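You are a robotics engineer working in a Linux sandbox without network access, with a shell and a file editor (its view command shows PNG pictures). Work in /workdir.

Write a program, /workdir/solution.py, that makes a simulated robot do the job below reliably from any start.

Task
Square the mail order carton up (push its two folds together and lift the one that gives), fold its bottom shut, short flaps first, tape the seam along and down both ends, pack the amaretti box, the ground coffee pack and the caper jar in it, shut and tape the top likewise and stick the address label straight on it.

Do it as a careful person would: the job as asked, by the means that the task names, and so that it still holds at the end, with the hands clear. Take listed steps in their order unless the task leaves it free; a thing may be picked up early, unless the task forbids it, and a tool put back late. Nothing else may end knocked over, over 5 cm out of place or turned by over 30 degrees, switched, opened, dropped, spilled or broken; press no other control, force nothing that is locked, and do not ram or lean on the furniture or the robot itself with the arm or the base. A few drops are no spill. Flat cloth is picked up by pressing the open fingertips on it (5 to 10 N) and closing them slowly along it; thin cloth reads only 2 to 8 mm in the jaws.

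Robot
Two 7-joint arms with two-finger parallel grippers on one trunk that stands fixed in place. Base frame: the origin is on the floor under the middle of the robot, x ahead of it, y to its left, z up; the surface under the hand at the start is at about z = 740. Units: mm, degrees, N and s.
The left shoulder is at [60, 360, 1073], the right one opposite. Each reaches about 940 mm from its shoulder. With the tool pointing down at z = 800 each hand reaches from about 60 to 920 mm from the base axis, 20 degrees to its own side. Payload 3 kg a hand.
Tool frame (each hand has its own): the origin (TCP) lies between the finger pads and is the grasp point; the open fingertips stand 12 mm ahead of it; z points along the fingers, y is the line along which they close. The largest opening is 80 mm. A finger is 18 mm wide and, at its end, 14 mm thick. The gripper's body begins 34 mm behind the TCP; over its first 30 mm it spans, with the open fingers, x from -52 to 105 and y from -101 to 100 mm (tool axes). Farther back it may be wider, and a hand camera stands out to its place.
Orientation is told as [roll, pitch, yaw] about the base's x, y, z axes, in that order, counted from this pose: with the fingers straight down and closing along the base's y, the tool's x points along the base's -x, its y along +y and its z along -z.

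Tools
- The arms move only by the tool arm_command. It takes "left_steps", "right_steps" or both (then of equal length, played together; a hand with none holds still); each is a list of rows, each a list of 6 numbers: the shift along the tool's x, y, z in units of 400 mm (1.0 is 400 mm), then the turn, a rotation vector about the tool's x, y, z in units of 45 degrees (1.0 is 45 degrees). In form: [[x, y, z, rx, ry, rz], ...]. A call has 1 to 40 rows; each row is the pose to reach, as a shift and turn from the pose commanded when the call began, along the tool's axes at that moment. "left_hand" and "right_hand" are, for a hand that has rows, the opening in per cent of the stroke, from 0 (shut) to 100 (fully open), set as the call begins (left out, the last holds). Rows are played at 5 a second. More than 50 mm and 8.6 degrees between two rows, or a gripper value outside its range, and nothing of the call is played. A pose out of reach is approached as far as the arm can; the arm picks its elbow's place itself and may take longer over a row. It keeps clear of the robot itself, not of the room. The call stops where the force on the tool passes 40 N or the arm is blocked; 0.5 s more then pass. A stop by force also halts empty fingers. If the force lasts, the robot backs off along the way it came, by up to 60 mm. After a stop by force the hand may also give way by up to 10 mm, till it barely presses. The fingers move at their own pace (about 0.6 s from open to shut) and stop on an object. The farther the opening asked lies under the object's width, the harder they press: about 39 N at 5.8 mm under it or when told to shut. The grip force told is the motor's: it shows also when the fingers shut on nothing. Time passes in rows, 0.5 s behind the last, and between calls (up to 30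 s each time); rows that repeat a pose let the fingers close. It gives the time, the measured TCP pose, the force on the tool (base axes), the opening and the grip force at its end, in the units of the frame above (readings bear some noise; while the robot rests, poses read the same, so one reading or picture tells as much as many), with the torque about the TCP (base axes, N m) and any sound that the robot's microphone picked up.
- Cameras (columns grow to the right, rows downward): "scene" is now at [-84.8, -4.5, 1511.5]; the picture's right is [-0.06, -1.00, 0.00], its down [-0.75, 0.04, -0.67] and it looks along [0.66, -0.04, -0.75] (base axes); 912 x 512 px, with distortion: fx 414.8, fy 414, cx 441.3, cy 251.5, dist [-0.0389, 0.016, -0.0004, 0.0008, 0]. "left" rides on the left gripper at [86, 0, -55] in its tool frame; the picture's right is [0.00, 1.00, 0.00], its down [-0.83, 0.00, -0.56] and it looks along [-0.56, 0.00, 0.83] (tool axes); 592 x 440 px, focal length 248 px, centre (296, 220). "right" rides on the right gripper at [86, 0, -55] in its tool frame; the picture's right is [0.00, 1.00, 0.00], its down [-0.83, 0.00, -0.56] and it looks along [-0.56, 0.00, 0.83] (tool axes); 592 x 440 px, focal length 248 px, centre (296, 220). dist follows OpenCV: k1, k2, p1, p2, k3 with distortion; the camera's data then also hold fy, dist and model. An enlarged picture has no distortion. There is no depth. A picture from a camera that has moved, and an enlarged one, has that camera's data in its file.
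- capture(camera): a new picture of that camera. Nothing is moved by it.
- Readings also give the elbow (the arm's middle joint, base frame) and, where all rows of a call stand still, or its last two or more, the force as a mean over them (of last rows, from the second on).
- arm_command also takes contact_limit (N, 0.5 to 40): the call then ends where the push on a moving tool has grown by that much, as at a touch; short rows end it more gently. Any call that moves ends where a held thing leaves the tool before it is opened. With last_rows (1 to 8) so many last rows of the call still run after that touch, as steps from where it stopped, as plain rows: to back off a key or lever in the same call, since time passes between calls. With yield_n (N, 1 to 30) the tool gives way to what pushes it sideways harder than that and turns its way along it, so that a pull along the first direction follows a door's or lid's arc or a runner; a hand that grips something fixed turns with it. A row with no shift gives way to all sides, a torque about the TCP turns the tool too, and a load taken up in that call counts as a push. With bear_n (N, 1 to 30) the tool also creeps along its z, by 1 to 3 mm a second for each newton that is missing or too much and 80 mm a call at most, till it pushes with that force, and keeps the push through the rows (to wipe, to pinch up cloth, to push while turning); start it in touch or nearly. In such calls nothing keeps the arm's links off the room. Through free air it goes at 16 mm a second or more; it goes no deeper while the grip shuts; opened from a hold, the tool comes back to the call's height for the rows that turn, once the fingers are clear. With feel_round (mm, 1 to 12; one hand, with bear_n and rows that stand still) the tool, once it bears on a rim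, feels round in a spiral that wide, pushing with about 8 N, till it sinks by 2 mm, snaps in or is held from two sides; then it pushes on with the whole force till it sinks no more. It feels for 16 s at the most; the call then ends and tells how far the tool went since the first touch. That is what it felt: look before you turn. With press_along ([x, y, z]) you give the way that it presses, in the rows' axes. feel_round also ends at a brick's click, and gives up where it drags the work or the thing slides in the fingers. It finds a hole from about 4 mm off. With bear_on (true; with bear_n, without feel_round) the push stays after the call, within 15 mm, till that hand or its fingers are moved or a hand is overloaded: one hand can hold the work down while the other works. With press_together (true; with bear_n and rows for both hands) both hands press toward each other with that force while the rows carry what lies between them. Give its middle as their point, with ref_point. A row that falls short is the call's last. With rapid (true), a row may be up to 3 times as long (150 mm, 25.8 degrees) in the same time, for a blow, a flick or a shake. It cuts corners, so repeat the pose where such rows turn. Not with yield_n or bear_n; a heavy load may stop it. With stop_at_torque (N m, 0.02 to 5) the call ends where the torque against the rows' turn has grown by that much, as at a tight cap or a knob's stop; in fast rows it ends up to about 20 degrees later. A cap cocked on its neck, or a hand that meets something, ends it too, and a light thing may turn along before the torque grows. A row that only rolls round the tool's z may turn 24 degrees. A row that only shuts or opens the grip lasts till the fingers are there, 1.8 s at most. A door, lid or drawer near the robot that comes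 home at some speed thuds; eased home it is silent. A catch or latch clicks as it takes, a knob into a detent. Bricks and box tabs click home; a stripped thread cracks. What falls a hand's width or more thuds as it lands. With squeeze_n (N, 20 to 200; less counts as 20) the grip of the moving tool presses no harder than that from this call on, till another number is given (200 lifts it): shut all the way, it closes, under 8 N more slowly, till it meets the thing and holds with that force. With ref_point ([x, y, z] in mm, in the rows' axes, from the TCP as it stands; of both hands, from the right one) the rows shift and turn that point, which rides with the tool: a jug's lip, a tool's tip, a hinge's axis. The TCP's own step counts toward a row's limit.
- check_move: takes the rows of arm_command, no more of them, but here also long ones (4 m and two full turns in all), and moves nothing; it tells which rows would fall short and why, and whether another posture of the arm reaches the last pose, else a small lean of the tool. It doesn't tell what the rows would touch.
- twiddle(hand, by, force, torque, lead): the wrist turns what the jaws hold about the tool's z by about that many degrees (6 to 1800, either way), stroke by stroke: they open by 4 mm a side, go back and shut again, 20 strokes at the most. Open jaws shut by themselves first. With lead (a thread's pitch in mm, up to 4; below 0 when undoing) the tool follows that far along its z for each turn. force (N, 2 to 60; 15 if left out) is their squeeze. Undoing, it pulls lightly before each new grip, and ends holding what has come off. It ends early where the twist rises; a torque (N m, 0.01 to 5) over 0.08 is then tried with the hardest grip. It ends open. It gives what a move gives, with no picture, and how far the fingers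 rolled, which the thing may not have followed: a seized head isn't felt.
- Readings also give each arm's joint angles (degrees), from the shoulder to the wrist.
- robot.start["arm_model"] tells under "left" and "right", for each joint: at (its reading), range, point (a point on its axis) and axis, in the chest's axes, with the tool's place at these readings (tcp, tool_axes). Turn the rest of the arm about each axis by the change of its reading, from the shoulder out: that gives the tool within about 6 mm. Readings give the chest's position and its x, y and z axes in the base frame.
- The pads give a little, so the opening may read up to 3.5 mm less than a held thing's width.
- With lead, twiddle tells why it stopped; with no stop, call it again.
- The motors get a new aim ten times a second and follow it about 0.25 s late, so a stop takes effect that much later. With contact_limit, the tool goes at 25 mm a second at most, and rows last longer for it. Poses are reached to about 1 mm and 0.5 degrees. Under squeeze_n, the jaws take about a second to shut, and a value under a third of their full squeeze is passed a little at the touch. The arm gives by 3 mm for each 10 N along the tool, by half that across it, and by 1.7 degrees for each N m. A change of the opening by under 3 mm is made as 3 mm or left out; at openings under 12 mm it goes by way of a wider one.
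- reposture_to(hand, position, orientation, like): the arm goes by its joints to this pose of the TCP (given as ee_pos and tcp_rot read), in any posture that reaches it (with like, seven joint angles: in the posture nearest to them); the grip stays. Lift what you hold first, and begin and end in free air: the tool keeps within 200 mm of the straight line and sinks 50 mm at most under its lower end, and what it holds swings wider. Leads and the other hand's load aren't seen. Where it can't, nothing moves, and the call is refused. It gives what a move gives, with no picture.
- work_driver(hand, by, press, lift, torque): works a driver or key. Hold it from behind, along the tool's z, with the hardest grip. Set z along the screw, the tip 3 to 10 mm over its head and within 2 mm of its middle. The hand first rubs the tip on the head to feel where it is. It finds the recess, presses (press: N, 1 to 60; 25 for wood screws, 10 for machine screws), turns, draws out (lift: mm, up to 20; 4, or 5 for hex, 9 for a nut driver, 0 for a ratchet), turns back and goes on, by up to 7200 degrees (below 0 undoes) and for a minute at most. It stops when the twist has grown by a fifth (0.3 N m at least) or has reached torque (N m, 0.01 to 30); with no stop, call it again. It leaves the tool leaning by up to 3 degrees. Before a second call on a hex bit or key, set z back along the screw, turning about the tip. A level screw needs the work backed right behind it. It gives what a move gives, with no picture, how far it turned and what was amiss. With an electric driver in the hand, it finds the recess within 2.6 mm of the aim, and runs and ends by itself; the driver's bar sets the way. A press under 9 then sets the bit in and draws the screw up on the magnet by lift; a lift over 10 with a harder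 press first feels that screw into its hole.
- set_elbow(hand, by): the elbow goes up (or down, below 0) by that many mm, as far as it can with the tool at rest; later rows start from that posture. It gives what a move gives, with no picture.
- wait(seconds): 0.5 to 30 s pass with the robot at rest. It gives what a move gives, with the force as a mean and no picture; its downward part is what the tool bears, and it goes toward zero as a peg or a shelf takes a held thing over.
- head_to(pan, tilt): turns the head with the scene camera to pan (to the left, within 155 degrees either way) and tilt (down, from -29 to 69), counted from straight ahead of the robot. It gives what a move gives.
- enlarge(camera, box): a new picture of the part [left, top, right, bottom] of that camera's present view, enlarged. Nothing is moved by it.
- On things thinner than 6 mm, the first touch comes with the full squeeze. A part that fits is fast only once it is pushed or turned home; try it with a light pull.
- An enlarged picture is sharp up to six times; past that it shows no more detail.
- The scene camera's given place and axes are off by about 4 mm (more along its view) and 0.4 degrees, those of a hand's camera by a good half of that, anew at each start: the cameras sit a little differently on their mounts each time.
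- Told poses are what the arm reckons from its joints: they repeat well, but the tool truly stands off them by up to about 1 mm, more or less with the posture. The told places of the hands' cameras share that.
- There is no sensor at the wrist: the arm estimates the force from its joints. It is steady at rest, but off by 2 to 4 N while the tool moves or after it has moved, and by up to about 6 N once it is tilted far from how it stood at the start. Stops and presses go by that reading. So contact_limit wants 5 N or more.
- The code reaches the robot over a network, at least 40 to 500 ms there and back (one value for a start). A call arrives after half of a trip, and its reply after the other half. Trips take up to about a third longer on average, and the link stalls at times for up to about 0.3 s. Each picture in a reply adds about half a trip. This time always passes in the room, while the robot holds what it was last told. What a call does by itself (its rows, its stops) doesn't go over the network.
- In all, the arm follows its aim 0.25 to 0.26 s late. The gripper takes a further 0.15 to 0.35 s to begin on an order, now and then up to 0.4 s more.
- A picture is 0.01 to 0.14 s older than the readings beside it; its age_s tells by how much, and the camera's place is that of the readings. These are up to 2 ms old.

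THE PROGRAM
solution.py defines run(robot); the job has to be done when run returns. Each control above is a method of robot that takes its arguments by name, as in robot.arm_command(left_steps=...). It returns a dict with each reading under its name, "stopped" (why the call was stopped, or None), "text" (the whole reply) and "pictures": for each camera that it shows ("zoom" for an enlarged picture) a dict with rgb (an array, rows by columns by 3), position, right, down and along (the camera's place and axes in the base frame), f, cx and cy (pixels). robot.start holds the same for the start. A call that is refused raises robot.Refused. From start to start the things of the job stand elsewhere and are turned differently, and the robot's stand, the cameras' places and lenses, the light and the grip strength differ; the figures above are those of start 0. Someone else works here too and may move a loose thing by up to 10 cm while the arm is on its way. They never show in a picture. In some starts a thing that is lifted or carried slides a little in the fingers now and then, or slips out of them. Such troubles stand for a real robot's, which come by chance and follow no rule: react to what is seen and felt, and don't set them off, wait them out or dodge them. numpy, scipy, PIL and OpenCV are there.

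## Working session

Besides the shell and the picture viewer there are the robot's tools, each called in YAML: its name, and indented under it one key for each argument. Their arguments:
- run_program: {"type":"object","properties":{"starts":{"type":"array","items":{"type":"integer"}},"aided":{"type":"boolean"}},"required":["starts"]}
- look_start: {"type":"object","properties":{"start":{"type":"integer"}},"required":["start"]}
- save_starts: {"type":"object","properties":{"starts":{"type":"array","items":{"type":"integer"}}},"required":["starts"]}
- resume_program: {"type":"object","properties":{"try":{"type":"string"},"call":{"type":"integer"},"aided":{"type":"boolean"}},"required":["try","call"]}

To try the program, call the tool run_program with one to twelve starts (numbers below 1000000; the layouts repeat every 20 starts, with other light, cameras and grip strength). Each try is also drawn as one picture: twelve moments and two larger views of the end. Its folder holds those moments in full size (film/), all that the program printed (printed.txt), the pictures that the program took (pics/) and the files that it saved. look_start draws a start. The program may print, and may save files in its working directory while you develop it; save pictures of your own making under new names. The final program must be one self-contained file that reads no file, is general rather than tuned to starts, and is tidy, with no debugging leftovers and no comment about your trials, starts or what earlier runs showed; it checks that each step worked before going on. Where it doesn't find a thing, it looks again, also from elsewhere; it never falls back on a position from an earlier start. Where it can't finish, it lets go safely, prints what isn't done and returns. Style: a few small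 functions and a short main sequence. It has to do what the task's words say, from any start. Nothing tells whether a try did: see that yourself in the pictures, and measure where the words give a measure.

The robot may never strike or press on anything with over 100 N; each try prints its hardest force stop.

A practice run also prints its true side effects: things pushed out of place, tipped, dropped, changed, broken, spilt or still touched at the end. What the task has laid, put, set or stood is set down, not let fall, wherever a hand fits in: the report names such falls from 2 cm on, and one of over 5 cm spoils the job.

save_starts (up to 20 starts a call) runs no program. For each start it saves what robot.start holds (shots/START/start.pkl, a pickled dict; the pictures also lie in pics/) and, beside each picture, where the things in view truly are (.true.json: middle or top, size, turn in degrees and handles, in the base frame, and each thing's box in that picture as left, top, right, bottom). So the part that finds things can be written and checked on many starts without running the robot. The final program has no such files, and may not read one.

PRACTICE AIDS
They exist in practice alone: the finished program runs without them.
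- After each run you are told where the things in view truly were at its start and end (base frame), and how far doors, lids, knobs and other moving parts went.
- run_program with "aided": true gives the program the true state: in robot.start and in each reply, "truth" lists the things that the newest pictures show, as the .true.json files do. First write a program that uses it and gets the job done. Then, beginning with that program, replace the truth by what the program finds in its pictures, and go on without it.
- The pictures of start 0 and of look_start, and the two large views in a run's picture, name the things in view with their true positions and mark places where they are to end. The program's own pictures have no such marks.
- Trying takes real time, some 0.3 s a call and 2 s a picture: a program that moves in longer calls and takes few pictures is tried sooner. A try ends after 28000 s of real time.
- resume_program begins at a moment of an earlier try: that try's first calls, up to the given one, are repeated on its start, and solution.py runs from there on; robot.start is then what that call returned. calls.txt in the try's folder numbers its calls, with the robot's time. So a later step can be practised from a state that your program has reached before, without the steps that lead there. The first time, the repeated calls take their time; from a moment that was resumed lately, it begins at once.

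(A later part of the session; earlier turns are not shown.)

run_program:
  starts: [101,114,108,117,107,111,112,113,115,116,118,119]
  aided: true

```text
start 101: the program ran to its end; ended at 1162 s after 537 calls; force stops 1, the hardest at 40 N; side effects: amaretti box was let fall 3 cm into its place; picture: runs/095_start101/film.png
truly, at the start (base frame, mm): mail order carton middle [522.0, -364.0, 742.0], turned -67.0 degrees; amaretti box middle [505.0, 84.0, 765.0], turned -91.0 degrees; mail order carton inside top [476.0, -384.0, 818.0], turned -67.0 degrees; ground coffee pack middle [533.0, -123.0, 762.0], turned -57.0 degrees; caper jar middle [715.0, -117.0, 770.0], turned 78.0 degrees; address label middle [597.0, 54.0, 815.0], turned -104.0 degrees; label feeder middle [622.0, 48.0, 777.0], turned -104.0 degrees; mail order carton left bottom flap middle [425.0, -367.0, 748.0], turned to 0.0 degrees (shut 90.0, open 0.0); mail order carton front bottom flap middle [435.0, -401.0, 742.0], turned to 0.0 degrees (shut 90.0, open 0.0); mail order carton left wall middle [508.0, -332.0, 748.0], turned to 2.0 degrees (shut 90.0, open 0.0); mail order carton left top flap middle [591.0, -297.0, 748.0], turned to 0.0 degrees (shut 90.0, open 0.0); mail order carton front top flap middle [608.0, -327.0, 742.0], turned to 0.0 degrees (shut 90.0, open 0.0); mail order carton back bottom flap middle [494.0, -539.0, 751.0], turned to 0.0 degrees (shut 90.0, open 0.0); mail order carton back wall middle [580.0, -502.0, 751.0], turned to 178.0 degrees (shut 90.0, open 0.0); mail order carton back top flap middle [667.0, -465.0, 751.0], turned to 0.0 degrees (shut 90.0, open 0.0); carton leaflet middle [888.0, -296.0, 873.0], turned -93.0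 degrees
truly, at the end (base frame, mm): mail order carton middle [529.0, -135.0, 797.0], turned 19.0 degrees; amaretti box middle [496.0, -212.0, 772.0], turned -161.0 degrees; mail order carton inside top [553.0, -207.0, 748.0], turned 19.0 degrees; ground coffee pack middle [604.0, -170.0, 770.0], turned 19.0 degrees; caper jar middle [575.0, -250.0, 773.0], turned 16.0 degrees; address label middle [542.0, -172.0, 855.0], turned -71.0 degrees; red tape gun middle [566.0, -729.0, 769.0], turned 34.0 degrees; water globe middle [540.0, 660.0, 788.0], turned -90.0 degrees; mail order carton left top flap middle [486.0, -229.0, 849.0], turned to 89.7 degrees (shut 90.0, open 0.0); mail order carton back top flap middle [571.0, -242.0, 853.0], turned to 89.9 degrees (shut 90.0, open 0.0); mail order carton back wall middle [584.0, -278.0, 797.0], turned to 92.4 degrees (shut 90.0, open 0.0); mail order carton left wall middle [450.0, -242.0, 797.0], turned to 87.6 degrees (shut 90.0, open 0.0)
truly, parts that move: mail order carton left bottom flap turns from 90 (shut) to 0 (open) degrees: 0 at the start, 0 to 171.5 on the way, 89.7 at the end; mail order carton front bottom flap turns from 90 (shut) to 0 (open) degrees: 0 at the start, -2.2 to 90.1 on the way, 90 at the end; mail order carton left wall turns from 90 (shut) to 0 (open) degrees: 2 at the start, 2 to 135 on the way, 87.6 at the end; mail order carton left top flap turns from 90 (shut) to 0 (open) degrees: 0 at the start, -1.9 to 115.8 on the way, 89.7 at the end; mail order carton front top flap turns from 90 (shut) to 0 (open) degrees: 0 at the start, -104.4 to 90.3 on the way, 90 at the end; mail order carton back bottom flap turns from 90 (shut) to 0 (open) degrees: 0 at the start, -13.7 to 90 on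 the way, 90 at the end; mail order carton back wall turns from 90 (shut) to 0 (open) degrees: 178 at the start, 45 to 178 on the way, 92.4 at the end; mail order carton back top flap turns from 90 (shut) to 0 (open) degrees: 0 at the start, -104.4 to 90.3 on the way, 89.9 at the end
park_good: the arm was stopped: stopped in row 3 (left hand): the held thing left the tool; the commanded pose is now the measured one
park_good: something is in the way of the ground coffee pack
reached stick_label call 537
clock 1161.6 real 1565 s

start 114: the program ran to its end; ended at 1133 s after 507 calls; force stops 0; side effects: ground coffee pack was let fall 3 cm into its place; picture: runs/095_start114/film.png
truly, at the start (base frame, mm): mail order carton middle [602.0, -172.0, 742.0], turned -82.0 degrees; amaretti box middle [418.0, 41.0, 765.0], turned -80.0 degrees; mail order carton inside top [552.0, -178.0, 818.0], turned -82.0 degrees; ground coffee pack middle [526.0, 114.0, 762.0], turned 87.0 degrees; caper jar middle [555.0, 215.0, 770.0], turned 151.0 degrees; address label middle [638.0, 88.0, 815.0], turned -90.0 degrees; mail order carton back wall middle [621.0, -320.0, 751.0], turned to 178.0 degrees (shut 90.0, open 0.0); mail order carton back bottom flap middle [528.0, -332.0, 751.0], turned to 0.0 degrees (shut 90.0, open 0.0); label feeder middle [664.0, 88.0, 777.0], turned -90.0 degrees; mail order carton back top flap middle [714.0, -308.0, 751.0], turned to 0.0 degrees (shut 90.0, open 0.0); mail order carton front bottom flap middle [509.0, -184.0, 742.0], turned to 0.0 degrees (shut 90.0, open 0.0); red tape gun middle [624.0, -614.0, 769.0], turned 12.0 degrees; mail order carton left wall middle [597.0, -137.0, 748.0], turned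 to 2.0 degrees (shut 90.0, open 0.0); mail order carton left bottom flap middle [508.0, -149.0, 748.0], turned to 0.0 degrees (shut 90.0, open 0.0); mail order carton front top flap middle [695.0, -159.0, 742.0], turned to 0.0 degrees (shut 90.0, open 0.0); mail order carton left top flap middle [686.0, -125.0, 748.0], turned to 0.0 degrees (shut 90.0, open 0.0)
truly, at the end (base frame, mm): mail order carton middle [517.0, -100.0, 797.0], turned 22.0 degrees; amaretti box middle [487.0, -178.0, 772.0], turned -158.0 degrees; mail order carton inside top [546.0, -171.0, 748.0], turned 22.0 degrees; ground coffee pack middle [599.0, -132.0, 770.0], turned -158.0 degrees; caper jar middle [572.0, -212.0, 773.0], turned 134.0 degrees; address label middle [531.0, -137.0, 855.0], turned -67.0 degrees; red tape gun middle [629.0, -607.0, 769.0], turned 13.0 degrees; mail order carton left top flap middle [480.0, -197.0, 849.0], turned to 89.8 degrees (shut 90.0, open 0.0); mail order carton back top flap middle [566.0, -205.0, 853.0], turned to 90.0 degrees (shut 90.0, open 0.0)
truly, parts that move: mail order carton back wall turns from 90 (shut) to 0 (open) degrees: 178 at the start, 45 to 178 on the way, 92.4 at the end; mail order carton back bottom flap turns from 90 (shut) to 0 (open) degrees: 0 at the start, -12.5 to 90.3 on the way, 90 at the end; mail order carton back top flap turns from 90 (shut) to 0 (open) degrees: 0 at the start, -104.2 to 90.3 on the way, 90 at the end; mail order carton front bottom flap turns from 90 (shut) to 0 (open) degrees: 0 at the start, -2.1 to 90.3 on the way, 90 at the end; mail order carton left wall turns from 90 (shut) to 0 (open) degrees: 2 at the start, 2 to 135 on the way, 87.6 at the end; mail order carton left bottom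 flap turns from 90 (shut) to 0 (open) degrees: 0 at the start, -0.1 to 172 on the way, 89.7 at the end; mail order carton front top flap turns from 90 (shut) to 0 (open) degrees: 0 at the start, -104.7 to 90.3 on the way, 90.1 at the end; mail order carton left top flap turns from 90 (shut) to 0 (open) degrees: 0 at the start, -1.6 to 113.2 on the way, 89.8 at the end
pack_good: something is in the way of the amaretti box
reached stick_label call 507
clock 1133.4 real 1563 s

start 108: the program ran to its end; ended at 1042 s after 483 calls; force stops 0; side effects: amaretti box was let fall 3 cm into its place; ground coffee pack was let fall 3 cm into its place; picture: runs/095_start108/film.png
truly, at the start (base frame, mm): mail order carton middle [657.0, -198.0, 742.0], turned -85.0 degrees; amaretti box middle [659.0, 48.0, 765.0], turned -64.0 degrees; mail order carton inside top [607.0, -203.0, 818.0], turned -85.0 degrees; ground coffee pack middle [708.0, 192.0, 762.0], turned -97.0 degrees; caper jar middle [599.0, 250.0, 770.0], turned -39.0 degrees; address label middle [829.0, 116.0, 815.0], turned -104.0 degrees; mail order carton front bottom flap middle [563.0, -207.0, 742.0], turned to 0.0 degrees (shut 90.0, open 0.0); mail order carton left bottom flap middle [564.0, -172.0, 748.0], turned to 0.0 degrees (shut 90.0, open 0.0); mail order carton back bottom flap middle [577.0, -356.0, 751.0], turned to 0.0 degrees (shut 90.0, open 0.0); mail order carton left wall middle [653.0, -163.0, 748.0], turned to 2.0 degrees (shut 90.0, open 0.0); mail order carton back wall middle [671.0, -347.0, 751.0], turned to 178.0 degrees (shut 90.0, open 0.0); mail order carton left top flap middle [743.0, -155.0, 748.0], turned to 0.0 degrees (shut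 90.0, open 0.0); mail order carton front top flap middle [750.0, -189.0, 742.0], turned to 0.0 degrees (shut 90.0, open 0.0); mail order carton back top flap middle [764.0, -339.0, 751.0], turned to 0.0 degrees (shut 90.0, open 0.0); label feeder middle [855.0, 110.0, 777.0], turned -104.0 degrees
truly, at the end (base frame, mm): mail order carton middle [596.0, -123.0, 797.0], turned 15.0 degrees; amaretti box middle [562.0, -196.0, 772.0], turned -165.0 degrees; mail order carton inside top [616.0, -197.0, 748.0], turned 15.0 degrees; ground coffee pack middle [668.0, -165.0, 770.0], turned 14.0 degrees; caper jar middle [633.0, -242.0, 773.0], turned -68.0 degrees; address label middle [612.0, -159.0, 855.0], turned -75.0 degrees; mail order carton left top flap middle [547.0, -213.0, 849.0], turned to 89.7 degrees (shut 90.0, open 0.0); mail order carton back top flap middle [631.0, -233.0, 853.0], turned to 89.9 degrees (shut 90.0, open 0.0)
truly, parts that move: mail order carton front bottom flap turns from 90 (shut) to 0 (open) degrees: 0 at the start, -2.2 to 90.3 on the way, 90 at the end; mail order carton left bottom flap turns from 90 (shut) to 0 (open) degrees: 0 at the start, 0 to 172 on the way, 89.7 at the end; mail order carton back bottom flap turns from 90 (shut) to 0 (open) degrees: 0 at the start, -20.9 to 90.3 on the way, 90 at the end; mail order carton left wall turns from 90 (shut) to 0 (open) degrees: 2 at the start, 2 to 96.3 on the way, 87.5 at the end; mail order carton back wall turns from 90 (shut) to 0 (open) degrees: 178 at the start, 83.7 to 178 on the way, 92.5 at the end; mail order carton left top flap turns from 90 (shut) to 0 (open) degrees: 0 at the start, -1.6 to 108.1 on the way, 89.7 at the end; mail order carton front top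 flap turns from 90 (shut) to 0 (open) degrees: 0 at the start, -104.8 to 90.3 on the way, 90 at the end; mail order carton back top flap turns from 90 (shut) to 0 (open) degrees: 0 at the start, -105.4 to 90.3 on the way, 89.9 at the end
fold_short_bottom_flaps: a pose is out of reach
reached stick_label call 483
clock 1042.0 real 1438 s

start 117: the program ran to its end; ended at 722 s after 297 calls; force stops 0; side effects: none; picture: runs/095_start117/film.png
truly, at the start (base frame, mm): mail order carton middle [565.0, -227.0, 742.0], turned -71.0 degrees; amaretti box middle [486.0, 65.0, 765.0], turned 100.0 degrees; mail order carton inside top [518.0, -243.0, 818.0], turned -71.0 degrees; ground coffee pack middle [514.0, 263.0, 762.0], turned 57.0 degrees; caper jar middle [637.0, 212.0, 770.0], turned -33.0 degrees; address label middle [602.0, 64.0, 815.0], turned -120.0 degrees; mail order carton left bottom flap middle [469.0, -222.0, 748.0], turned to 0.0 degrees (shut 90.0, open 0.0); mail order carton front bottom flap middle [476.0, -257.0, 742.0], turned to 0.0 degrees (shut 90.0, open 0.0); mail order carton left wall middle [554.0, -194.0, 748.0], turned to 2.0 degrees (shut 90.0, open 0.0); mail order carton back bottom flap middle [524.0, -399.0, 751.0], turned to 0.0 degrees (shut 90.0, open 0.0); mail order carton left top flap middle [639.0, -165.0, 748.0], turned to 0.0 degrees (shut 90.0, open 0.0); mail order carton back wall middle [613.0, -369.0, 751.0], turned to 178.0 degrees (shut 90.0, open 0.0); label feeder middle [625.0, 51.0, 777.0], turned -120.0 degrees; mail order carton front top flap middle [654.0, -197.0, 742.0], turned to 0.0 degrees (shut 90.0, open 0.0); mail order carton back top flap middle [702.0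, -339.0, 751.0], turned to 0.0 degrees (shut 90.0, open 0.0); red tape gun middle [628.0, -569.0, 769.0], turned 32.0 degrees
truly, at the end (base frame, mm): mail order carton middle [528.0, -69.0, 871.0], turned -172.0 degrees; amaretti box middle [759.0, 250.0, 765.0], turned 180.0 degrees; mail order carton inside top [538.0, -145.0, 921.0], turned -172.0 degrees; ground coffee pack middle [514.0, 263.0, 762.0], turned 57.0 degrees; caper jar middle [637.0, 212.0, 770.0], turned -33.0 degrees; address label middle [602.0, 64.0, 815.0], turned -120.0 degrees; red tape gun middle [623.0, -593.0, 769.0], turned 26.0 degrees; mail order carton back wall middle [542.0, -222.0, 871.0], turned to 92.6 degrees (shut 90.0, open 0.0); mail order carton back bottom flap middle [537.0, -184.0, 927.0], turned to 90.2 degrees (shut 90.0, open 0.0); mail order carton right bottom flap middle [462.0, -157.0, 922.0], turned to 91.8 degrees (shut 90.0, open 0.0)
truly, parts that move: mail order carton left bottom flap turns from 90 (shut) to 0 (open) degrees: 0 at the start, 0 to 170.3 on the way, 90 at the end; mail order carton front bottom flap turns from 90 (shut) to 0 (open) degrees: 0 at the start, -2.1 to 90.3 on the way, 90.3 at the end; mail order carton left wall turns from 90 (shut) to 0 (open) degrees: 2 at the start, 2 to 98.2 on the way, 87.4 at the end; mail order carton back bottom flap turns from 90 (shut) to 0 (open) degrees: 0 at the start, -11.5 to 90.3 on the way, 90.2 at the end; mail order carton left top flap turns from 90 (shut) to 0 (open) degrees: 0 at the start, -1.5 to 0 on the way, -1.3 at the end; mail order carton back wall turns from 90 (shut) to 0 (open) degrees: 178 at the start, 81.8 to 178 on the way, 92.6 at the end; mail order carton front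 top flap turns from 90 (shut) to 0 (open) degrees: 0 at the start, 0 to 2.1 on the way, 1.7 at the end; mail order carton back top flap turns from 90 (shut) to 0 (open) degrees: 0 at the start, -0.4 to 1.5 on the way, 1.2 at the end
fold_short_bottom_flaps: a pose is out of reach
tape_bottom: a pose is out of reach
tape_bottom: the arm was stopped: stopped in row 7 (right hand): the held thing left the tool; the commanded pose is now the measured one
tape_bottom: the arm was stopped: stopped in row 7 (right hand): the held thing left the tool; the commanded pose is now the measured one
tape_bottom: the arm was stopped: stopped in row 4 (right hand): the held thing left the tool; the commanded pose is now the measured one
FAILED in tape_bottom call 296 GivenUp()
clock 720.9 real 889 s

start 107: the program ran to its end; ended at 1154 s after 514 calls; force stops 1, the hardest at 40 N; side effects: amaretti box was let fall 3 cm into its place; ground coffee pack was let fall 3 cm into its place; picture: runs/095_start107/film.png
truly, at the start (base frame, mm): mail order carton middle [644.0, -203.0, 742.0], turned -105.0 degrees; amaretti box middle [533.0, 12.0, 765.0], turned -36.0 degrees; mail order carton inside top [596.0, -191.0, 818.0], turned -105.0 degrees; ground coffee pack middle [675.0, 82.0, 762.0], turned -115.0 degrees; caper jar middle [771.0, 145.0, 770.0], turned -119.0 degrees; address label middle [791.0, -21.0, 815.0], turned -81.0 degrees; mail order carton back bottom flap middle [515.0, -324.0, 751.0], turned to 0.0 degrees (shut 90.0, open 0.0); mail order carton right bottom flap middle [510.0, -359.0, 744.0], turned to -0.0 degrees (shut 90.0, open 0.0); mail order carton back wall middle [606.0, -348.0, 751.0], turned to 178.0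 degrees (shut 90.0, open 0.0); mail order carton front bottom flap middle [553.0, -179.0, 742.0], turned to 0.0 degrees (shut 90.0, open 0.0); mail order carton left bottom flap middle [566.0, -146.0, 748.0], turned to 0.0 degrees (shut 90.0, open 0.0); mail order carton left wall middle [653.0, -169.0, 748.0], turned to 2.0 degrees (shut 90.0, open 0.0); mail order carton back top flap middle [696.0, -372.0, 751.0], turned to 0.0 degrees (shut 90.0, open 0.0); mail order carton front top flap middle [734.0, -227.0, 742.0], turned to 0.0 degrees (shut 90.0, open 0.0); mail order carton left top flap middle [740.0, -192.0, 748.0], turned to 0.0 degrees (shut 90.0, open 0.0); label feeder middle [816.0, -17.0, 777.0], turned -81.0 degrees
truly, at the end (base frame, mm): mail order carton middle [572.0, -205.0, 797.0], turned 20.0 degrees; amaretti box middle [549.0, -281.0, 772.0], turned -159.0 degrees; ground coffee pack middle [651.0, -237.0, 770.0], turned 20.0 degrees; caper jar middle [623.0, -319.0, 773.0], turned -138.0 degrees; address label middle [590.0, -243.0, 855.0], turned -70.0 degrees; mail order carton left top flap middle [532.0, -301.0, 849.0], turned to 89.7 degrees (shut 90.0, open 0.0); mail order carton back top flap middle [618.0, -311.0, 853.0], turned to 90.0 degrees (shut 90.0, open 0.0); mail order carton left wall middle [497.0, -315.0, 797.0], turned to 87.6 degrees (shut 90.0, open 0.0); mail order carton back wall middle [632.0, -347.0, 797.0], turned to 92.4 degrees (shut 90.0, open 0.0); mail order carton front top flap middle [586.0, -241.0, 853.0], turned to 90.0 degrees (shut 90.0, open 0.0); mail order carton left bottom flap middle [532.0, -301.0, 745.0], turned to 89.7 degrees (shut 90.0, open 0.0)
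truly, parts that move: mail order carton back bottom flap turns from 90 (shut) to 0 (open) degrees: 0 at the start, -11.2 to 90.1 on the way, 90 at the end; mail order carton right bottom flap turns from 90 (shut) to 0 (open) degrees: -0 at the start, -0.5 to 169.3 on the way, 89.7 at the end; mail order carton back wall turns from 90 (shut) to 0 (open) degrees: 178 at the start, 45 to 178 on the way, 92.4 at the end; mail order carton front bottom flap turns from 90 (shut) to 0 (open) degrees: 0 at the start, -2.1 to 90.1 on the way, 90 at the end; mail order carton left bottom flap turns from 90 (shut) to 0 (open) degrees: 0 at the start, 0 to 170.4 on the way, 89.7 at the end; mail order carton left wall turns from 90 (shut) to 0 (open) degrees: 2 at the start, 2 to 135 on the way, 87.6 at the end; mail order carton back top flap turns from 90 (shut) to 0 (open) degrees: 0 at the start, -104.7 to 90.3 on the way, 90 at the end; mail order carton front top flap turns from 90 (shut) to 0 (open) degrees: 0 at the start, -102.6 to 90.3 on the way, 90 at the end
stick_label: the arm was stopped: stopped in row 2 (right hand): the force on the tool passed its limit at 40 N (the readings are from after the stop); the commanded pose is now the measured one
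reached stick_label call 514
clock 1154.0 real 1560 s

start 111: the program ran to its end; ended at 1194 s after 552 calls; force stops 0; side effects: ground coffee pack was let fall 2 cm into its place; picture: runs/095_start111/film.png
truly, at the start (base frame, mm): mail order carton middle [765.0, -346.0, 742.0], turned -116.0 degrees; amaretti box middle [632.0, 7.0, 765.0], turned 84.0 degrees; mail order carton inside top [721.0, -324.0, 818.0], turned -116.0 degrees; ground coffee pack middle [734.0, -74.0, 762.0], turned -1.0 degrees; caper jar middle [759.0, 24.0, 770.0], turned 147.0 degrees; address label middle [896.0, -59.0, 815.0], turned -88.0 degrees; mail order carton back bottom flap middle [615.0, -440.0, 751.0], turned to 0.0 degrees (shut 90.0, open 0.0); mail order carton front bottom flap middle [681.0, -305.0, 742.0], turned to 0.0 degrees (shut 90.0, open 0.0); mail order carton right bottom flap middle [604.0, -473.0, 744.0], turned to -0.0 degrees (shut 90.0, open 0.0); mail order carton left bottom flap middle [700.0, -275.0, 748.0], turned to 0.0 degrees (shut 90.0, open 0.0); mail order carton back wall middle [700.0, -481.0, 751.0], turned to 178.0 degrees (shut 90.0, open 0.0); mail order carton left wall middle [781.0, -314.0, 748.0], turned to 2.0 degrees (shut 90.0, open 0.0); label feeder middle [922.0, -58.0, 777.0], turned -88.0 degrees
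truly, at the end (base frame, mm): mail order carton middle [606.0, -162.0, 798.0], turned 15.0 degrees; amaretti box middle [569.0, -236.0, 772.0], turned 15.0 degrees; ground coffee pack middle [681.0, -200.0, 770.0], turned 15.0 degrees; caper jar middle [648.0, -280.0, 773.0], turned 75.0 degrees; address label middle [617.0, -200.0, 855.0], turned -75.0 degrees; mail order carton left top flap middle [557.0, -253.0, 850.0], turned to 89.8 degrees (shut 90.0, open 0.0); mail order carton back top flap middle [642.0, -272.0, 853.0], turned to 90.1 degrees (shut 90.0, open 0.0); mail order carton left wall middle [520.0, -264.0, 798.0], turned to 87.5 degrees (shut 90.0, open 0.0); mail order carton back wall middle [651.0, -309.0, 797.0], turned to 92.5 degrees (shut 90.0, open 0.0)
truly, parts that move: mail order carton back bottom flap turns from 90 (shut) to 0 (open) degrees: 0 at the start, -19.1 to 89.8 on the way, 89.8 at the end; mail order carton front bottom flap turns from 90 (shut) to 0 (open) degrees: 0 at the start, -2.1 to 89.8 on the way, 89.8 at the end; mail order carton right bottom flap turns from 90 (shut) to 0 (open) degrees: -0 at the start, -0.4 to 171.5 on the way, 89.7 at the end; mail order carton left bottom flap turns from 90 (shut) to 0 (open) degrees: 0 at the start, -0.5 to 172 on the way, 89.7 at the end; mail order carton back wall turns from 90 (shut) to 0 (open) degrees: 178 at the start, 45 to 178 on the way, 92.5 at the end; mail order carton left wall turns from 90 (shut) to 0 (open) degrees: 2 at the start, 2 to 135 on the way, 87.5 at the end; mail order carton back top flap turns from 90 (shut) to 0 (open) degrees: 0 at the start, -104.8 to 90.3 on the way, 90.1 at the end; mail order carton front top flap turns from 90 (shut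) to 0 (open) degrees: 0 at the start, -105.6 to 90.3 on the way, 90.1 at the end
reached stick_label call 552
clock 1194.0 real 1624 s

start 112: the program ran to its end; ended at 1337 s after 625 calls; force stops 0; side effects: amaretti box was let fall 3 cm into its place; ground coffee pack was let fall 2 cm into its place; picture: runs/095_start112/film.png
truly, at the start (base frame, mm): mail order carton middle [726.0, -216.0, 742.0], turned -99.0 degrees; amaretti box middle [489.0, 8.0, 765.0], turned -25.0 degrees; mail order carton inside top [677.0, -208.0, 818.0], turned -99.0 degrees; ground coffee pack middle [653.0, -43.0, 762.0], turned -174.0 degrees; caper jar middle [524.0, 216.0, 770.0], turned -8.0 degrees; address label middle [792.0, 16.0, 815.0], turned -113.0 degrees; mail order carton back bottom flap middle [609.0, -349.0, 751.0], turned to 0.0 degrees (shut 90.0, open 0.0); mail order carton right bottom flap middle [608.0, -384.0, 744.0], turned to -0.0 degrees (shut 90.0, open 0.0); mail order carton front bottom flap middle [634.0, -201.0, 742.0], turned to 0.0 degrees (shut 90.0, open 0.0); mail order carton left bottom flap middle [643.0, -167.0, 748.0], turned to 0.0 degrees (shut 90.0, open 0.0); mail order carton back wall middle [702.0, -364.0, 751.0], turned to 178.0 degrees (shut 90.0, open 0.0); label feeder middle [816.0, 6.0, 777.0], turned -113.0 degrees; mail order carton left wall middle [732.0, -182.0, 748.0], turned to 2.0 degrees (shut 90.0, open 0.0); red tape gun middle [615.0, -594.0, 769.0], turned 17.0 degrees; mail order carton back top flap middle [795.0, -380.0, 751.0], turned to 0.0 degrees (shut 90.0, open 0.0)
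truly, at the end (base frame, mm): mail order carton middle [514.0, -101.0, 797.0], turned 24.0 degrees; amaretti box middle [493.0, -179.0, 772.0], turned -154.0 degrees; mail order carton inside top [546.0, -171.0, 748.0], turned 24.0 degrees; ground coffee pack middle [596.0, -132.0, 770.0], turned -156.0 degrees; caper jar middle [570.0, -210.0, 773.0], turned -22.0 degrees; address label middle [532.0, -134.0, 855.0], turned -66.0 degrees; red tape gun middle [619.0, -592.0, 769.0], turned 17.0 degrees; mail order carton left top flap middle [481.0, -198.0, 849.0], turned to 89.7 degrees (shut 90.0, open 0.0)
truly, parts that move: mail order carton back bottom flap turns from 90 (shut) to 0 (open) degrees: 0 at the start, -13.4 to 90 on the way, 90 at the end; mail order carton right bottom flap turns from 90 (shut) to 0 (open) degrees: -0 at the start, -0 to 166.7 on the way, 89.7 at the end; mail order carton front bottom flap turns from 90 (shut) to 0 (open) degrees: 0 at the start, -2.1 to 90 on the way, 90 at the end; mail order carton left bottom flap turns from 90 (shut) to 0 (open) degrees: 0 at the start, -0.8 to 171.4 on the way, 89.7 at the end; mail order carton back wall turns from 90 (shut) to 0 (open) degrees: 178 at the start, 45 to 178 on the way, 92.5 at the end; mail order carton left wall turns from 90 (shut) to 0 (open) degrees: 2 at the start, 2 to 135 on the way, 87.5 at the end; mail order carton back top flap turns from 90 (shut) to 0 (open) degrees: 0 at the start, -104.7 to 90.3 on the way, 89.9 at the end; mail order carton front top flap turns from 90 (shut) to 0 (open) degrees: 0 at the start, -103.9 to 90.3 on the way, 90 at the end
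tape_bottom: the arm was stopped: stopped in row 13 (right hand): the held thing left the tool; the commanded pose is now the measured one
tape_top: the arm was stopped: stopped in row 21 (right hand): the held thing left the tool; the commanded pose is now the measured one
reached stick_label call 625
clock 1337.3 real 1920 s

start 113: the program ran to its end; ended at 115 s after 91 calls; force stops 0; side effects: none; picture: runs/095_start113/film.png
truly, at the start (base frame, mm): mail order carton middle [733.0, -137.0, 742.0], turned -95.0 degrees; amaretti box middle [487.0, 154.0, 765.0], turned -95.0 degrees; mail order carton inside top [684.0, -132.0, 818.0], turned -95.0 degrees; ground coffee pack middle [496.0, 27.0, 762.0], turned -168.0 degrees; caper jar middle [575.0, 182.0, 770.0], turned 153.0 degrees; address label middle [751.0, 91.0, 815.0], turned -107.0 degrees; mail order carton back bottom flap middle [627.0, -278.0, 751.0], turned to 0.0 degrees (shut 90.0, open 0.0); mail order carton right bottom flap middle [628.0, -313.0, 744.0], turned to -0.0 degrees (shut 90.0, open 0.0); mail order carton back wall middle [720.0, -286.0, 751.0], turned to 178.0 degrees (shut 90.0, open 0.0); mail order carton front bottom flap middle [640.0, -129.0, 742.0], turned to 0.0 degrees (shut 90.0, open 0.0); mail order carton left bottom flap middle [647.0, -94.0, 748.0], turned to 0.0 degrees (shut 90.0, open 0.0); mail order carton left wall middle [736.0, -102.0, 748.0], turned to 2.0 degrees (shut 90.0, open 0.0); mail order carton back top flap middle [814.0, -294.0, 751.0], turned to 0.0 degrees (shut 90.0, open 0.0); label feeder middle [776.0, 84.0, 777.0], turned -107.0 degrees; red tape gun middle [608.0, -618.0, 769.0], turned 9.0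 degrees; mail order carton front top flap middle [827.0, -145.0, 742.0], turned to 0.0 degrees (shut 90.0, open 0.0)
truly, at the end (base frame, mm): mail order carton middle [733.0, -137.0, 742.0], turned -95.0 degrees; amaretti box middle [487.0, 154.0, 765.0], turned -95.0 degrees; mail order carton inside top [684.0, -132.0, 818.0], turned -95.0 degrees; ground coffee pack middle [496.0, 27.0, 762.0], turned -168.0 degrees; caper jar middle [575.0, 182.0, 770.0], turned 153.0 degrees; address label middle [751.0, 91.0, 815.0], turned -107.0 degrees; red tape gun middle [608.0, -618.0, 769.0], turned 9.0 degrees
truly, parts that move: mail order carton back bottom flap turns from 90 (shut) to 0 (open) degrees: 0 at the start, 0 to 0 on the way, 0 at the end; mail order carton right bottom flap turns from 90 (shut) to 0 (open) degrees: -0 at the start, -0 to -0 on the way, -0 at the end; mail order carton back wall turns from 90 (shut) to 0 (open) degrees: 178 at the start, 178 to 178 on the way, 178 at the end; mail order carton front bottom flap turns from 90 (shut) to 0 (open) degrees: 0 at the start, 0 to 0 on the way, 0 at the end; mail order carton left bottom flap turns from 90 (shut) to 0 (open) degrees: 0 at the start, 0 to 0 on the way, 0 at the end; mail order carton left wall turns from 90 (shut) to 0 (open) degrees: 2 at the start, 2 to 2 on the way, 2 at the end; mail order carton back top flap turns from 90 (shut) to 0 (open) degrees: 0 at the start, 0 to 0 on the way, 0 at the end; mail order carton front top flap turns from 90 (shut) to 0 (open) degrees: 0 at the start, 0 to 0 on the way, 0 at the end
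survey: the flat carton is not to be seen
survey: the flat carton is not to be seen
survey: the flat carton is not to be seen
survey: the flat carton is not to be seen
FAILED in survey call 90 GivenUp()
clock 115.2 real 110 s

start 115: the program ran to its end; ended at 1240 s after 548 calls; force stops 0; side effects: ground coffee pack was let fall 4 cm into its place; picture: runs/095_start115/film.png
truly, at the start (base frame, mm): mail order carton middle [650.0, -230.0, 742.0], turned -101.0 degrees; amaretti box middle [532.0, 176.0, 765.0], turned -118.0 degrees; mail order carton inside top [601.0, -221.0, 818.0], turned -101.0 degrees; ground coffee pack middle [687.0, 156.0, 762.0], turned -42.0 degrees; caper jar middle [663.0, -14.0, 770.0], turned -112.0 degrees; address label middle [787.0, 11.0, 815.0], turned -83.0 degrees; mail order carton back bottom flap middle [530.0, -360.0, 751.0], turned to 0.0 degrees (shut 90.0, open 0.0); mail order carton front bottom flap middle [558.0, -213.0, 742.0], turned to 0.0 degrees (shut 90.0, open 0.0); mail order carton left bottom flap middle [568.0, -179.0, 748.0], turned to 0.0 degrees (shut 90.0, open 0.0); mail order carton right bottom flap middle [527.0, -395.0, 744.0], turned to -0.0 degrees (shut 90.0, open 0.0); mail order carton back wall middle [622.0, -378.0, 751.0], turned to 178.0 degrees (shut 90.0, open 0.0); mail order carton left wall middle [657.0, -196.0, 748.0], turned to 2.0 degrees (shut 90.0, open 0.0); label feeder middle [813.0, 14.0, 777.0], turned -83.0 degrees; mail order carton back top flap middle [714.0, -395.0, 751.0], turned to 0.0 degrees (shut 90.0, open 0.0); mail order carton front top flap middle [742.0, -248.0, 742.0], turned to 0.0 degrees (shut 90.0, open 0.0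); mail order carton left top flap middle [745.0, -213.0, 748.0], turned to 0.0 degrees (shut 90.0, open 0.0)
truly, at the end (base frame, mm): mail order carton middle [562.0, -180.0, 797.0], turned 20.0 degrees; amaretti box middle [533.0, -255.0, 772.0], turned -159.0 degrees; ground coffee pack middle [641.0, -215.0, 770.0], turned 21.0 degrees; caper jar middle [610.0, -292.0, 773.0], turned -99.0 degrees; address label middle [577.0, -217.0, 855.0], turned -69.0 degrees; mail order carton left top flap middle [522.0, -275.0, 849.0], turned to 89.7 degrees (shut 90.0, open 0.0); mail order carton back top flap middle [608.0, -287.0, 853.0], turned to 90.0 degrees (shut 90.0, open 0.0); mail order carton left wall middle [487.0, -290.0, 797.0], turned to 87.5 degrees (shut 90.0, open 0.0); mail order carton back wall middle [621.0, -322.0, 797.0], turned to 92.5 degrees (shut 90.0, open 0.0); mail order carton front top flap middle [575.0, -216.0, 853.0], turned to 90.0 degrees (shut 90.0, open 0.0); red tape gun middle [690.0, -714.0, 769.0], turned 6.0 degrees
truly, parts that move: mail order carton back bottom flap turns from 90 (shut) to 0 (open) degrees: 0 at the start, -12.2 to 90 on the way, 90 at the end; mail order carton front bottom flap turns from 90 (shut) to 0 (open) degrees: 0 at the start, -2.1 to 90 on the way, 90 at the end; mail order carton left bottom flap turns from 90 (shut) to 0 (open) degrees: 0 at the start, 0 to 171.5 on the way, 89.7 at the end; mail order carton right bottom flap turns from 90 (shut) to 0 (open) degrees: -0 at the start, -0.2 to 169.5 on the way, 89.7 at the end; mail order carton back wall turns from 90 (shut) to 0 (open) degrees: 178 at the start, 82.3 to 178 on the way, 92.5 at the end; mail order carton left wall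 turns from 90 (shut) to 0 (open) degrees: 2 at the start, 2 to 97.7 on the way, 87.5 at the end; mail order carton back top flap turns from 90 (shut) to 0 (open) degrees: 0 at the start, -105.2 to 90.3 on the way, 90 at the end; mail order carton front top flap turns from 90 (shut) to 0 (open) degrees: 0 at the start, -105.4 to 90.3 on the way, 90 at the end
tape_bottom: the arm was stopped: stopped in row 4 (right hand): the held thing left the tool; the commanded pose is now the measured one
pack_good: something is in the way of the amaretti box
tape_top: the arm was stopped: stopped in row 3 (right hand): the held thing left the tool; the commanded pose is now the measured one
reached stick_label call 548
clock 1239.6 real 1667 s

start 116: the program ran to its end; ended at 1131 s after 517 calls; force stops 0; side effects: amaretti box was let fall 2 cm into its place; picture: runs/095_start116/film.png
truly, at the start (base frame, mm): mail order carton middle [541.0, -184.0, 742.0], turned -94.0 degrees; amaretti box middle [386.0, 125.0, 765.0], turned -93.0 degrees; mail order carton inside top [491.0, -181.0, 818.0], turned -94.0 degrees; ground coffee pack middle [515.0, 138.0, 762.0], turned 112.0 degrees; caper jar middle [569.0, 9.0, 770.0], turned 91.0 degrees; address label middle [640.0, 144.0, 815.0], turned -110.0 degrees; mail order carton back wall middle [531.0, -334.0, 751.0], turned to 178.0 degrees (shut 90.0, open 0.0); mail order carton back bottom flap middle [437.0, -328.0, 751.0], turned to 0.0 degrees (shut 90.0, open 0.0); mail order carton back top flap middle [624.0, -340.0, 751.0], turned to 0.0 degrees (shut 90.0, open 0.0); mail order carton front bottom flap middle [447.0, -178.0, 742.0], turned to 0.0 degrees (shut 90.0,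 open 0.0); mail order carton left wall middle [543.0, -149.0, 748.0], turned to 2.0 degrees (shut 90.0, open 0.0); mail order carton left bottom flap middle [453.0, -143.0, 748.0], turned to 0.0 degrees (shut 90.0, open 0.0); mail order carton front top flap middle [634.0, -191.0, 742.0], turned to 0.0 degrees (shut 90.0, open 0.0); mail order carton left top flap middle [633.0, -155.0, 748.0], turned to 0.0 degrees (shut 90.0, open 0.0); label feeder middle [665.0, 135.0, 777.0], turned -110.0 degrees; red tape gun middle [565.0, -654.0, 769.0], turned 14.0 degrees
truly, at the end (base frame, mm): mail order carton middle [518.0, -102.0, 797.0], turned 23.0 degrees; amaretti box middle [494.0, -180.0, 772.0], turned -156.0 degrees; mail order carton inside top [548.0, -172.0, 748.0], turned 23.0 degrees; ground coffee pack middle [594.0, -136.0, 770.0], turned -157.0 degrees; caper jar middle [575.0, -214.0, 773.0], turned 110.0 degrees; address label middle [533.0, -139.0, 855.0], turned -67.0 degrees; red tape gun middle [568.0, -649.0, 769.0], turned 13.0 degrees; mail order carton left top flap middle [483.0, -199.0, 849.0], turned to 89.7 degrees (shut 90.0, open 0.0); mail order carton back top flap middle [569.0, -205.0, 853.0], turned to 89.9 degrees (shut 90.0, open 0.0)
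truly, parts that move: mail order carton back wall turns from 90 (shut) to 0 (open) degrees: 178 at the start, 45 to 178 on the way, 92.4 at the end; mail order carton back bottom flap turns from 90 (shut) to 0 (open) degrees: 0 at the start, -12.7 to 90.3 on the way, 90 at the end; mail order carton back top flap turns from 90 (shut) to 0 (open) degrees: 0 at the start, -105.3 to 90.3 on the way, 89.9 at the end; mail order carton front bottom flap turns from 90 (shut) to 0 (open) degrees: 0 at the start, -2.1 to 90.3 on the way, 90 at the end; mail order carton left wall turns from 90 (shut) to 0 (open) degrees: 2 at the start, 2 to 135 on the way, 87.6 at the end; mail order carton left bottom flap turns from 90 (shut) to 0 (open) degrees: 0 at the start, -0.2 to 172 on the way, 89.7 at the end; mail order carton front top flap turns from 90 (shut) to 0 (open) degrees: 0 at the start, -104.2 to 90.3 on the way, 90 at the end; mail order carton left top flap turns from 90 (shut) to 0 (open) degrees: 0 at the start, -1.5 to 108.8 on the way, 89.7 at the end
park_good: the fingers missed the ground coffee pack
pack_good: the arm was stopped: stopped in row 3 (left hand): the held thing left the tool; the commanded pose is now the measured one
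reached stick_label call 517
clock 1130.5 real 1521 s

start 118: the program ran to its end; ended at 1055 s after 498 calls; force stops 0; side effects: amaretti box was let fall 3 cm into its place; ground coffee pack was let fall 2 cm into its place; picture: runs/095_start118/film.png
truly, at the start (base frame, mm): mail order carton middle [613.0, -210.0, 742.0], turned -92.0 degrees; amaretti box middle [526.0, 67.0, 765.0], turned 131.0 degrees; mail order carton inside top [563.0, -208.0, 818.0], turned -92.0 degrees; ground coffee pack middle [649.0, -14.0, 762.0], turned -108.0 degrees; caper jar middle [718.0, 186.0, 770.0], turned -45.0 degrees; address label middle [789.0, -13.0, 815.0], turned -65.0 degrees; mail order carton left bottom flap middle [524.0, -172.0, 748.0], turned to 0.0 degrees (shut 90.0, open 0.0); mail order carton front bottom flap middle [519.0, -207.0, 742.0], turned to 0.0 degrees (shut 90.0, open 0.0); mail order carton back bottom flap middle [514.0, -357.0, 751.0], turned to 0.0 degrees (shut 90.0, open 0.0); mail order carton left wall middle [614.0, -175.0, 748.0], turned to 2.0 degrees (shut 90.0, open 0.0); mail order carton back wall middle [608.0, -360.0, 751.0], turned to 178.0 degrees (shut 90.0, open 0.0); label feeder middle [813.0, -2.0, 777.0], turned -65.0 degrees; mail order carton left top flap middle [704.0, -178.0, 748.0], turned to 0.0 degrees (shut 90.0, open 0.0); mail order carton front top flap middle [707.0, -213.0, 742.0], turned to 0.0 degrees (shut 90.0, open 0.0); mail order carton back top flap middle [702.0, -363.0, 751.0], turned to 0.0 degrees (shut 90.0, open 0.0)
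truly, at the end (base frame, mm): mail order carton middle [568.0, -201.0, 797.0], turned 19.0 degrees; amaretti box middle [541.0, -277.0, 772.0], turned 20.0 degrees; ground coffee pack middle [643.0, -240.0, 770.0], turned 20.0 degrees; caper jar middle [614.0, -319.0, 773.0], turned -67.0 degrees; address label middle [586.0, -238.0, 855.0], turned -70.0 degrees; mail order carton left top flap middle [526.0, -295.0, 849.0], turned to 89.7 degrees (shut 90.0, open 0.0); mail order carton back top flap middle [611.0, -308.0, 853.0], turned to 90.0 degrees (shut 90.0, open 0.0); mail order carton left wall middle [490.0, -309.0, 797.0], turned to 87.6 degrees (shut 90.0, open 0.0); mail order carton back wall middle [624.0, -344.0, 797.0], turned to 92.4 degrees (shut 90.0, open 0.0); mail order carton front top flap middle [581.0, -237.0, 853.0], turned to 90.0 degrees (shut 90.0, open 0.0); red tape gun middle [698.0, -633.0, 769.0], turned 0.0 degrees; mail order carton left bottom flap middle [526.0, -295.0, 745.0], turned to 89.7 degrees (shut 90.0, open 0.0)
truly, parts that move: mail order carton left bottom flap turns from 90 (shut) to 0 (open) degrees: 0 at the start, 0 to 170.8 on the way, 89.7 at the end; mail order carton front bottom flap turns from 90 (shut) to 0 (open) degrees: 0 at the start, -2.2 to 90.3 on the way, 90 at the end; mail order carton back bottom flap turns from 90 (shut) to 0 (open) degrees: 0 at the start, -12.8 to 90.2 on the way, 90 at the end; mail order carton left wall turns from 90 (shut) to 0 (open) degrees: 2 at the start, 2 to 135 on the way, 87.6 at the end; mail order carton back wall turns from 90 (shut) to 0 (open) degrees: 178 at the start, 45 to 178 on the way, 92.4 at the end; mail order carton left top flap turns from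 90 (shut) to 0 (open) degrees: 0 at the start, -1.7 to 119.8 on the way, 89.7 at the end; mail order carton front top flap turns from 90 (shut) to 0 (open) degrees: 0 at the start, -104.4 to 90.3 on the way, 90 at the end; mail order carton back top flap turns from 90 (shut) to 0 (open) degrees: 0 at the start, -105.4 to 90.3 on the way, 90 at the end
reached stick_label call 498
clock 1055.2 real 1473 s

start 119: the program ran to its end; ended at 489 s after 202 calls; force stops 0; side effects: none; picture: runs/095_start119/film.png
truly, at the start (base frame, mm): mail order carton middle [571.0, -210.0, 742.0], turned -103.0 degrees; amaretti box middle [503.0, 119.0, 765.0], turned -88.0 degrees; mail order carton inside top [523.0, -200.0, 818.0], turned -103.0 degrees; ground coffee pack middle [558.0, -6.0, 762.0], turned -70.0 degrees; caper jar middle [537.0, 238.0, 770.0], turned 99.0 degrees; address label middle [733.0, -4.0, 815.0], turned -110.0 degrees; mail order carton back wall middle [538.0, -357.0, 751.0], turned to 178.0 degrees (shut 90.0, open 0.0); mail order carton back bottom flap middle [447.0, -336.0, 751.0], turned to 0.0 degrees (shut 90.0, open 0.0); mail order carton back top flap middle [630.0, -377.0, 751.0], turned to 0.0 degrees (shut 90.0, open 0.0); mail order carton left wall middle [579.0, -176.0, 748.0], turned to 2.0 degrees (shut 90.0, open 0.0); mail order carton right bottom flap middle [443.0, -371.0, 744.0], turned to -0.0 degrees (shut 90.0, open 0.0); mail order carton front bottom flap middle [480.0, -190.0, 742.0], turned to 0.0 degrees (shut 90.0, open 0.0); mail order carton left bottom flap middle [491.0, -156.0, 748.0], turned to 0.0 degrees (shut 90.0, open 0.0); mail order carton front top flap middle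 [663.0, -231.0, 742.0], turned to 0.0 degrees (shut 90.0, open 0.0); mail order carton left top flap middle [667.0, -196.0, 748.0], turned to 0.0 degrees (shut 90.0, open 0.0); label feeder middle [758.0, -12.0, 777.0], turned -110.0 degrees
truly, at the end (base frame, mm): mail order carton middle [433.0, -49.0, 871.0], turned -97.0 degrees; amaretti box middle [503.0, 119.0, 765.0], turned -88.0 degrees; ground coffee pack middle [670.0, 160.0, 762.0], turned 0.0 degrees; caper jar middle [537.0, 238.0, 770.0], turned 99.0 degrees; address label middle [733.0, -4.0, 815.0], turned -110.0 degrees; mail order carton left wall middle [523.0, 50.0, 871.0], turned to 87.4 degrees (shut 90.0, open 0.0); mail order carton left bottom flap middle [517.0, 12.0, 924.0], turned to 89.5 degrees (shut 90.0, open 0.0)
truly, parts that move: mail order carton back wall turns from 90 (shut) to 0 (open) degrees: 178 at the start, 45 to 178 on the way, 92.6 at the end; mail order carton back bottom flap turns from 90 (shut) to 0 (open) degrees: 0 at the start, -20 to 90.5 on the way, 53.4 at the end; mail order carton back top flap turns from 90 (shut) to 0 (open) degrees: 0 at the start, -1 to 2.6 on the way, 1.5 at the end; mail order carton left wall turns from 90 (shut) to 0 (open) degrees: 2 at the start, 2 to 135 on the way, 87.4 at the end; mail order carton right bottom flap turns from 90 (shut) to 0 (open) degrees: -0 at the start, -0 to 172 on the way, 91.2 at the end; mail order carton front bottom flap turns from 90 (shut) to 0 (open) degrees: 0 at the start, -2.1 to 90.5 on the way, 53.3 at the end; mail order carton left bottom flap turns from 90 (shut) to 0 (open) degrees: 0 at the start, -0.2 to 169 on the way, 89.5 at the end; mail order carton front top flap turns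 from 90 (shut) to 0 (open) degrees: 0 at the start, 0 to 2.1 on the way, 0.8 at the end
tape_bottom: the arm was stopped: stopped in row 8 (left hand): the arm was blocked (hand on something outside); the commanded pose is now the measured one
tape_bottom: the long flaps did not go down
tape_bottom: the long flaps did not go down
tape_bottom: the long flaps did not go down
FAILED in tape_bottom call 201 GivenUp()
clock 488.3 real 566 s
```

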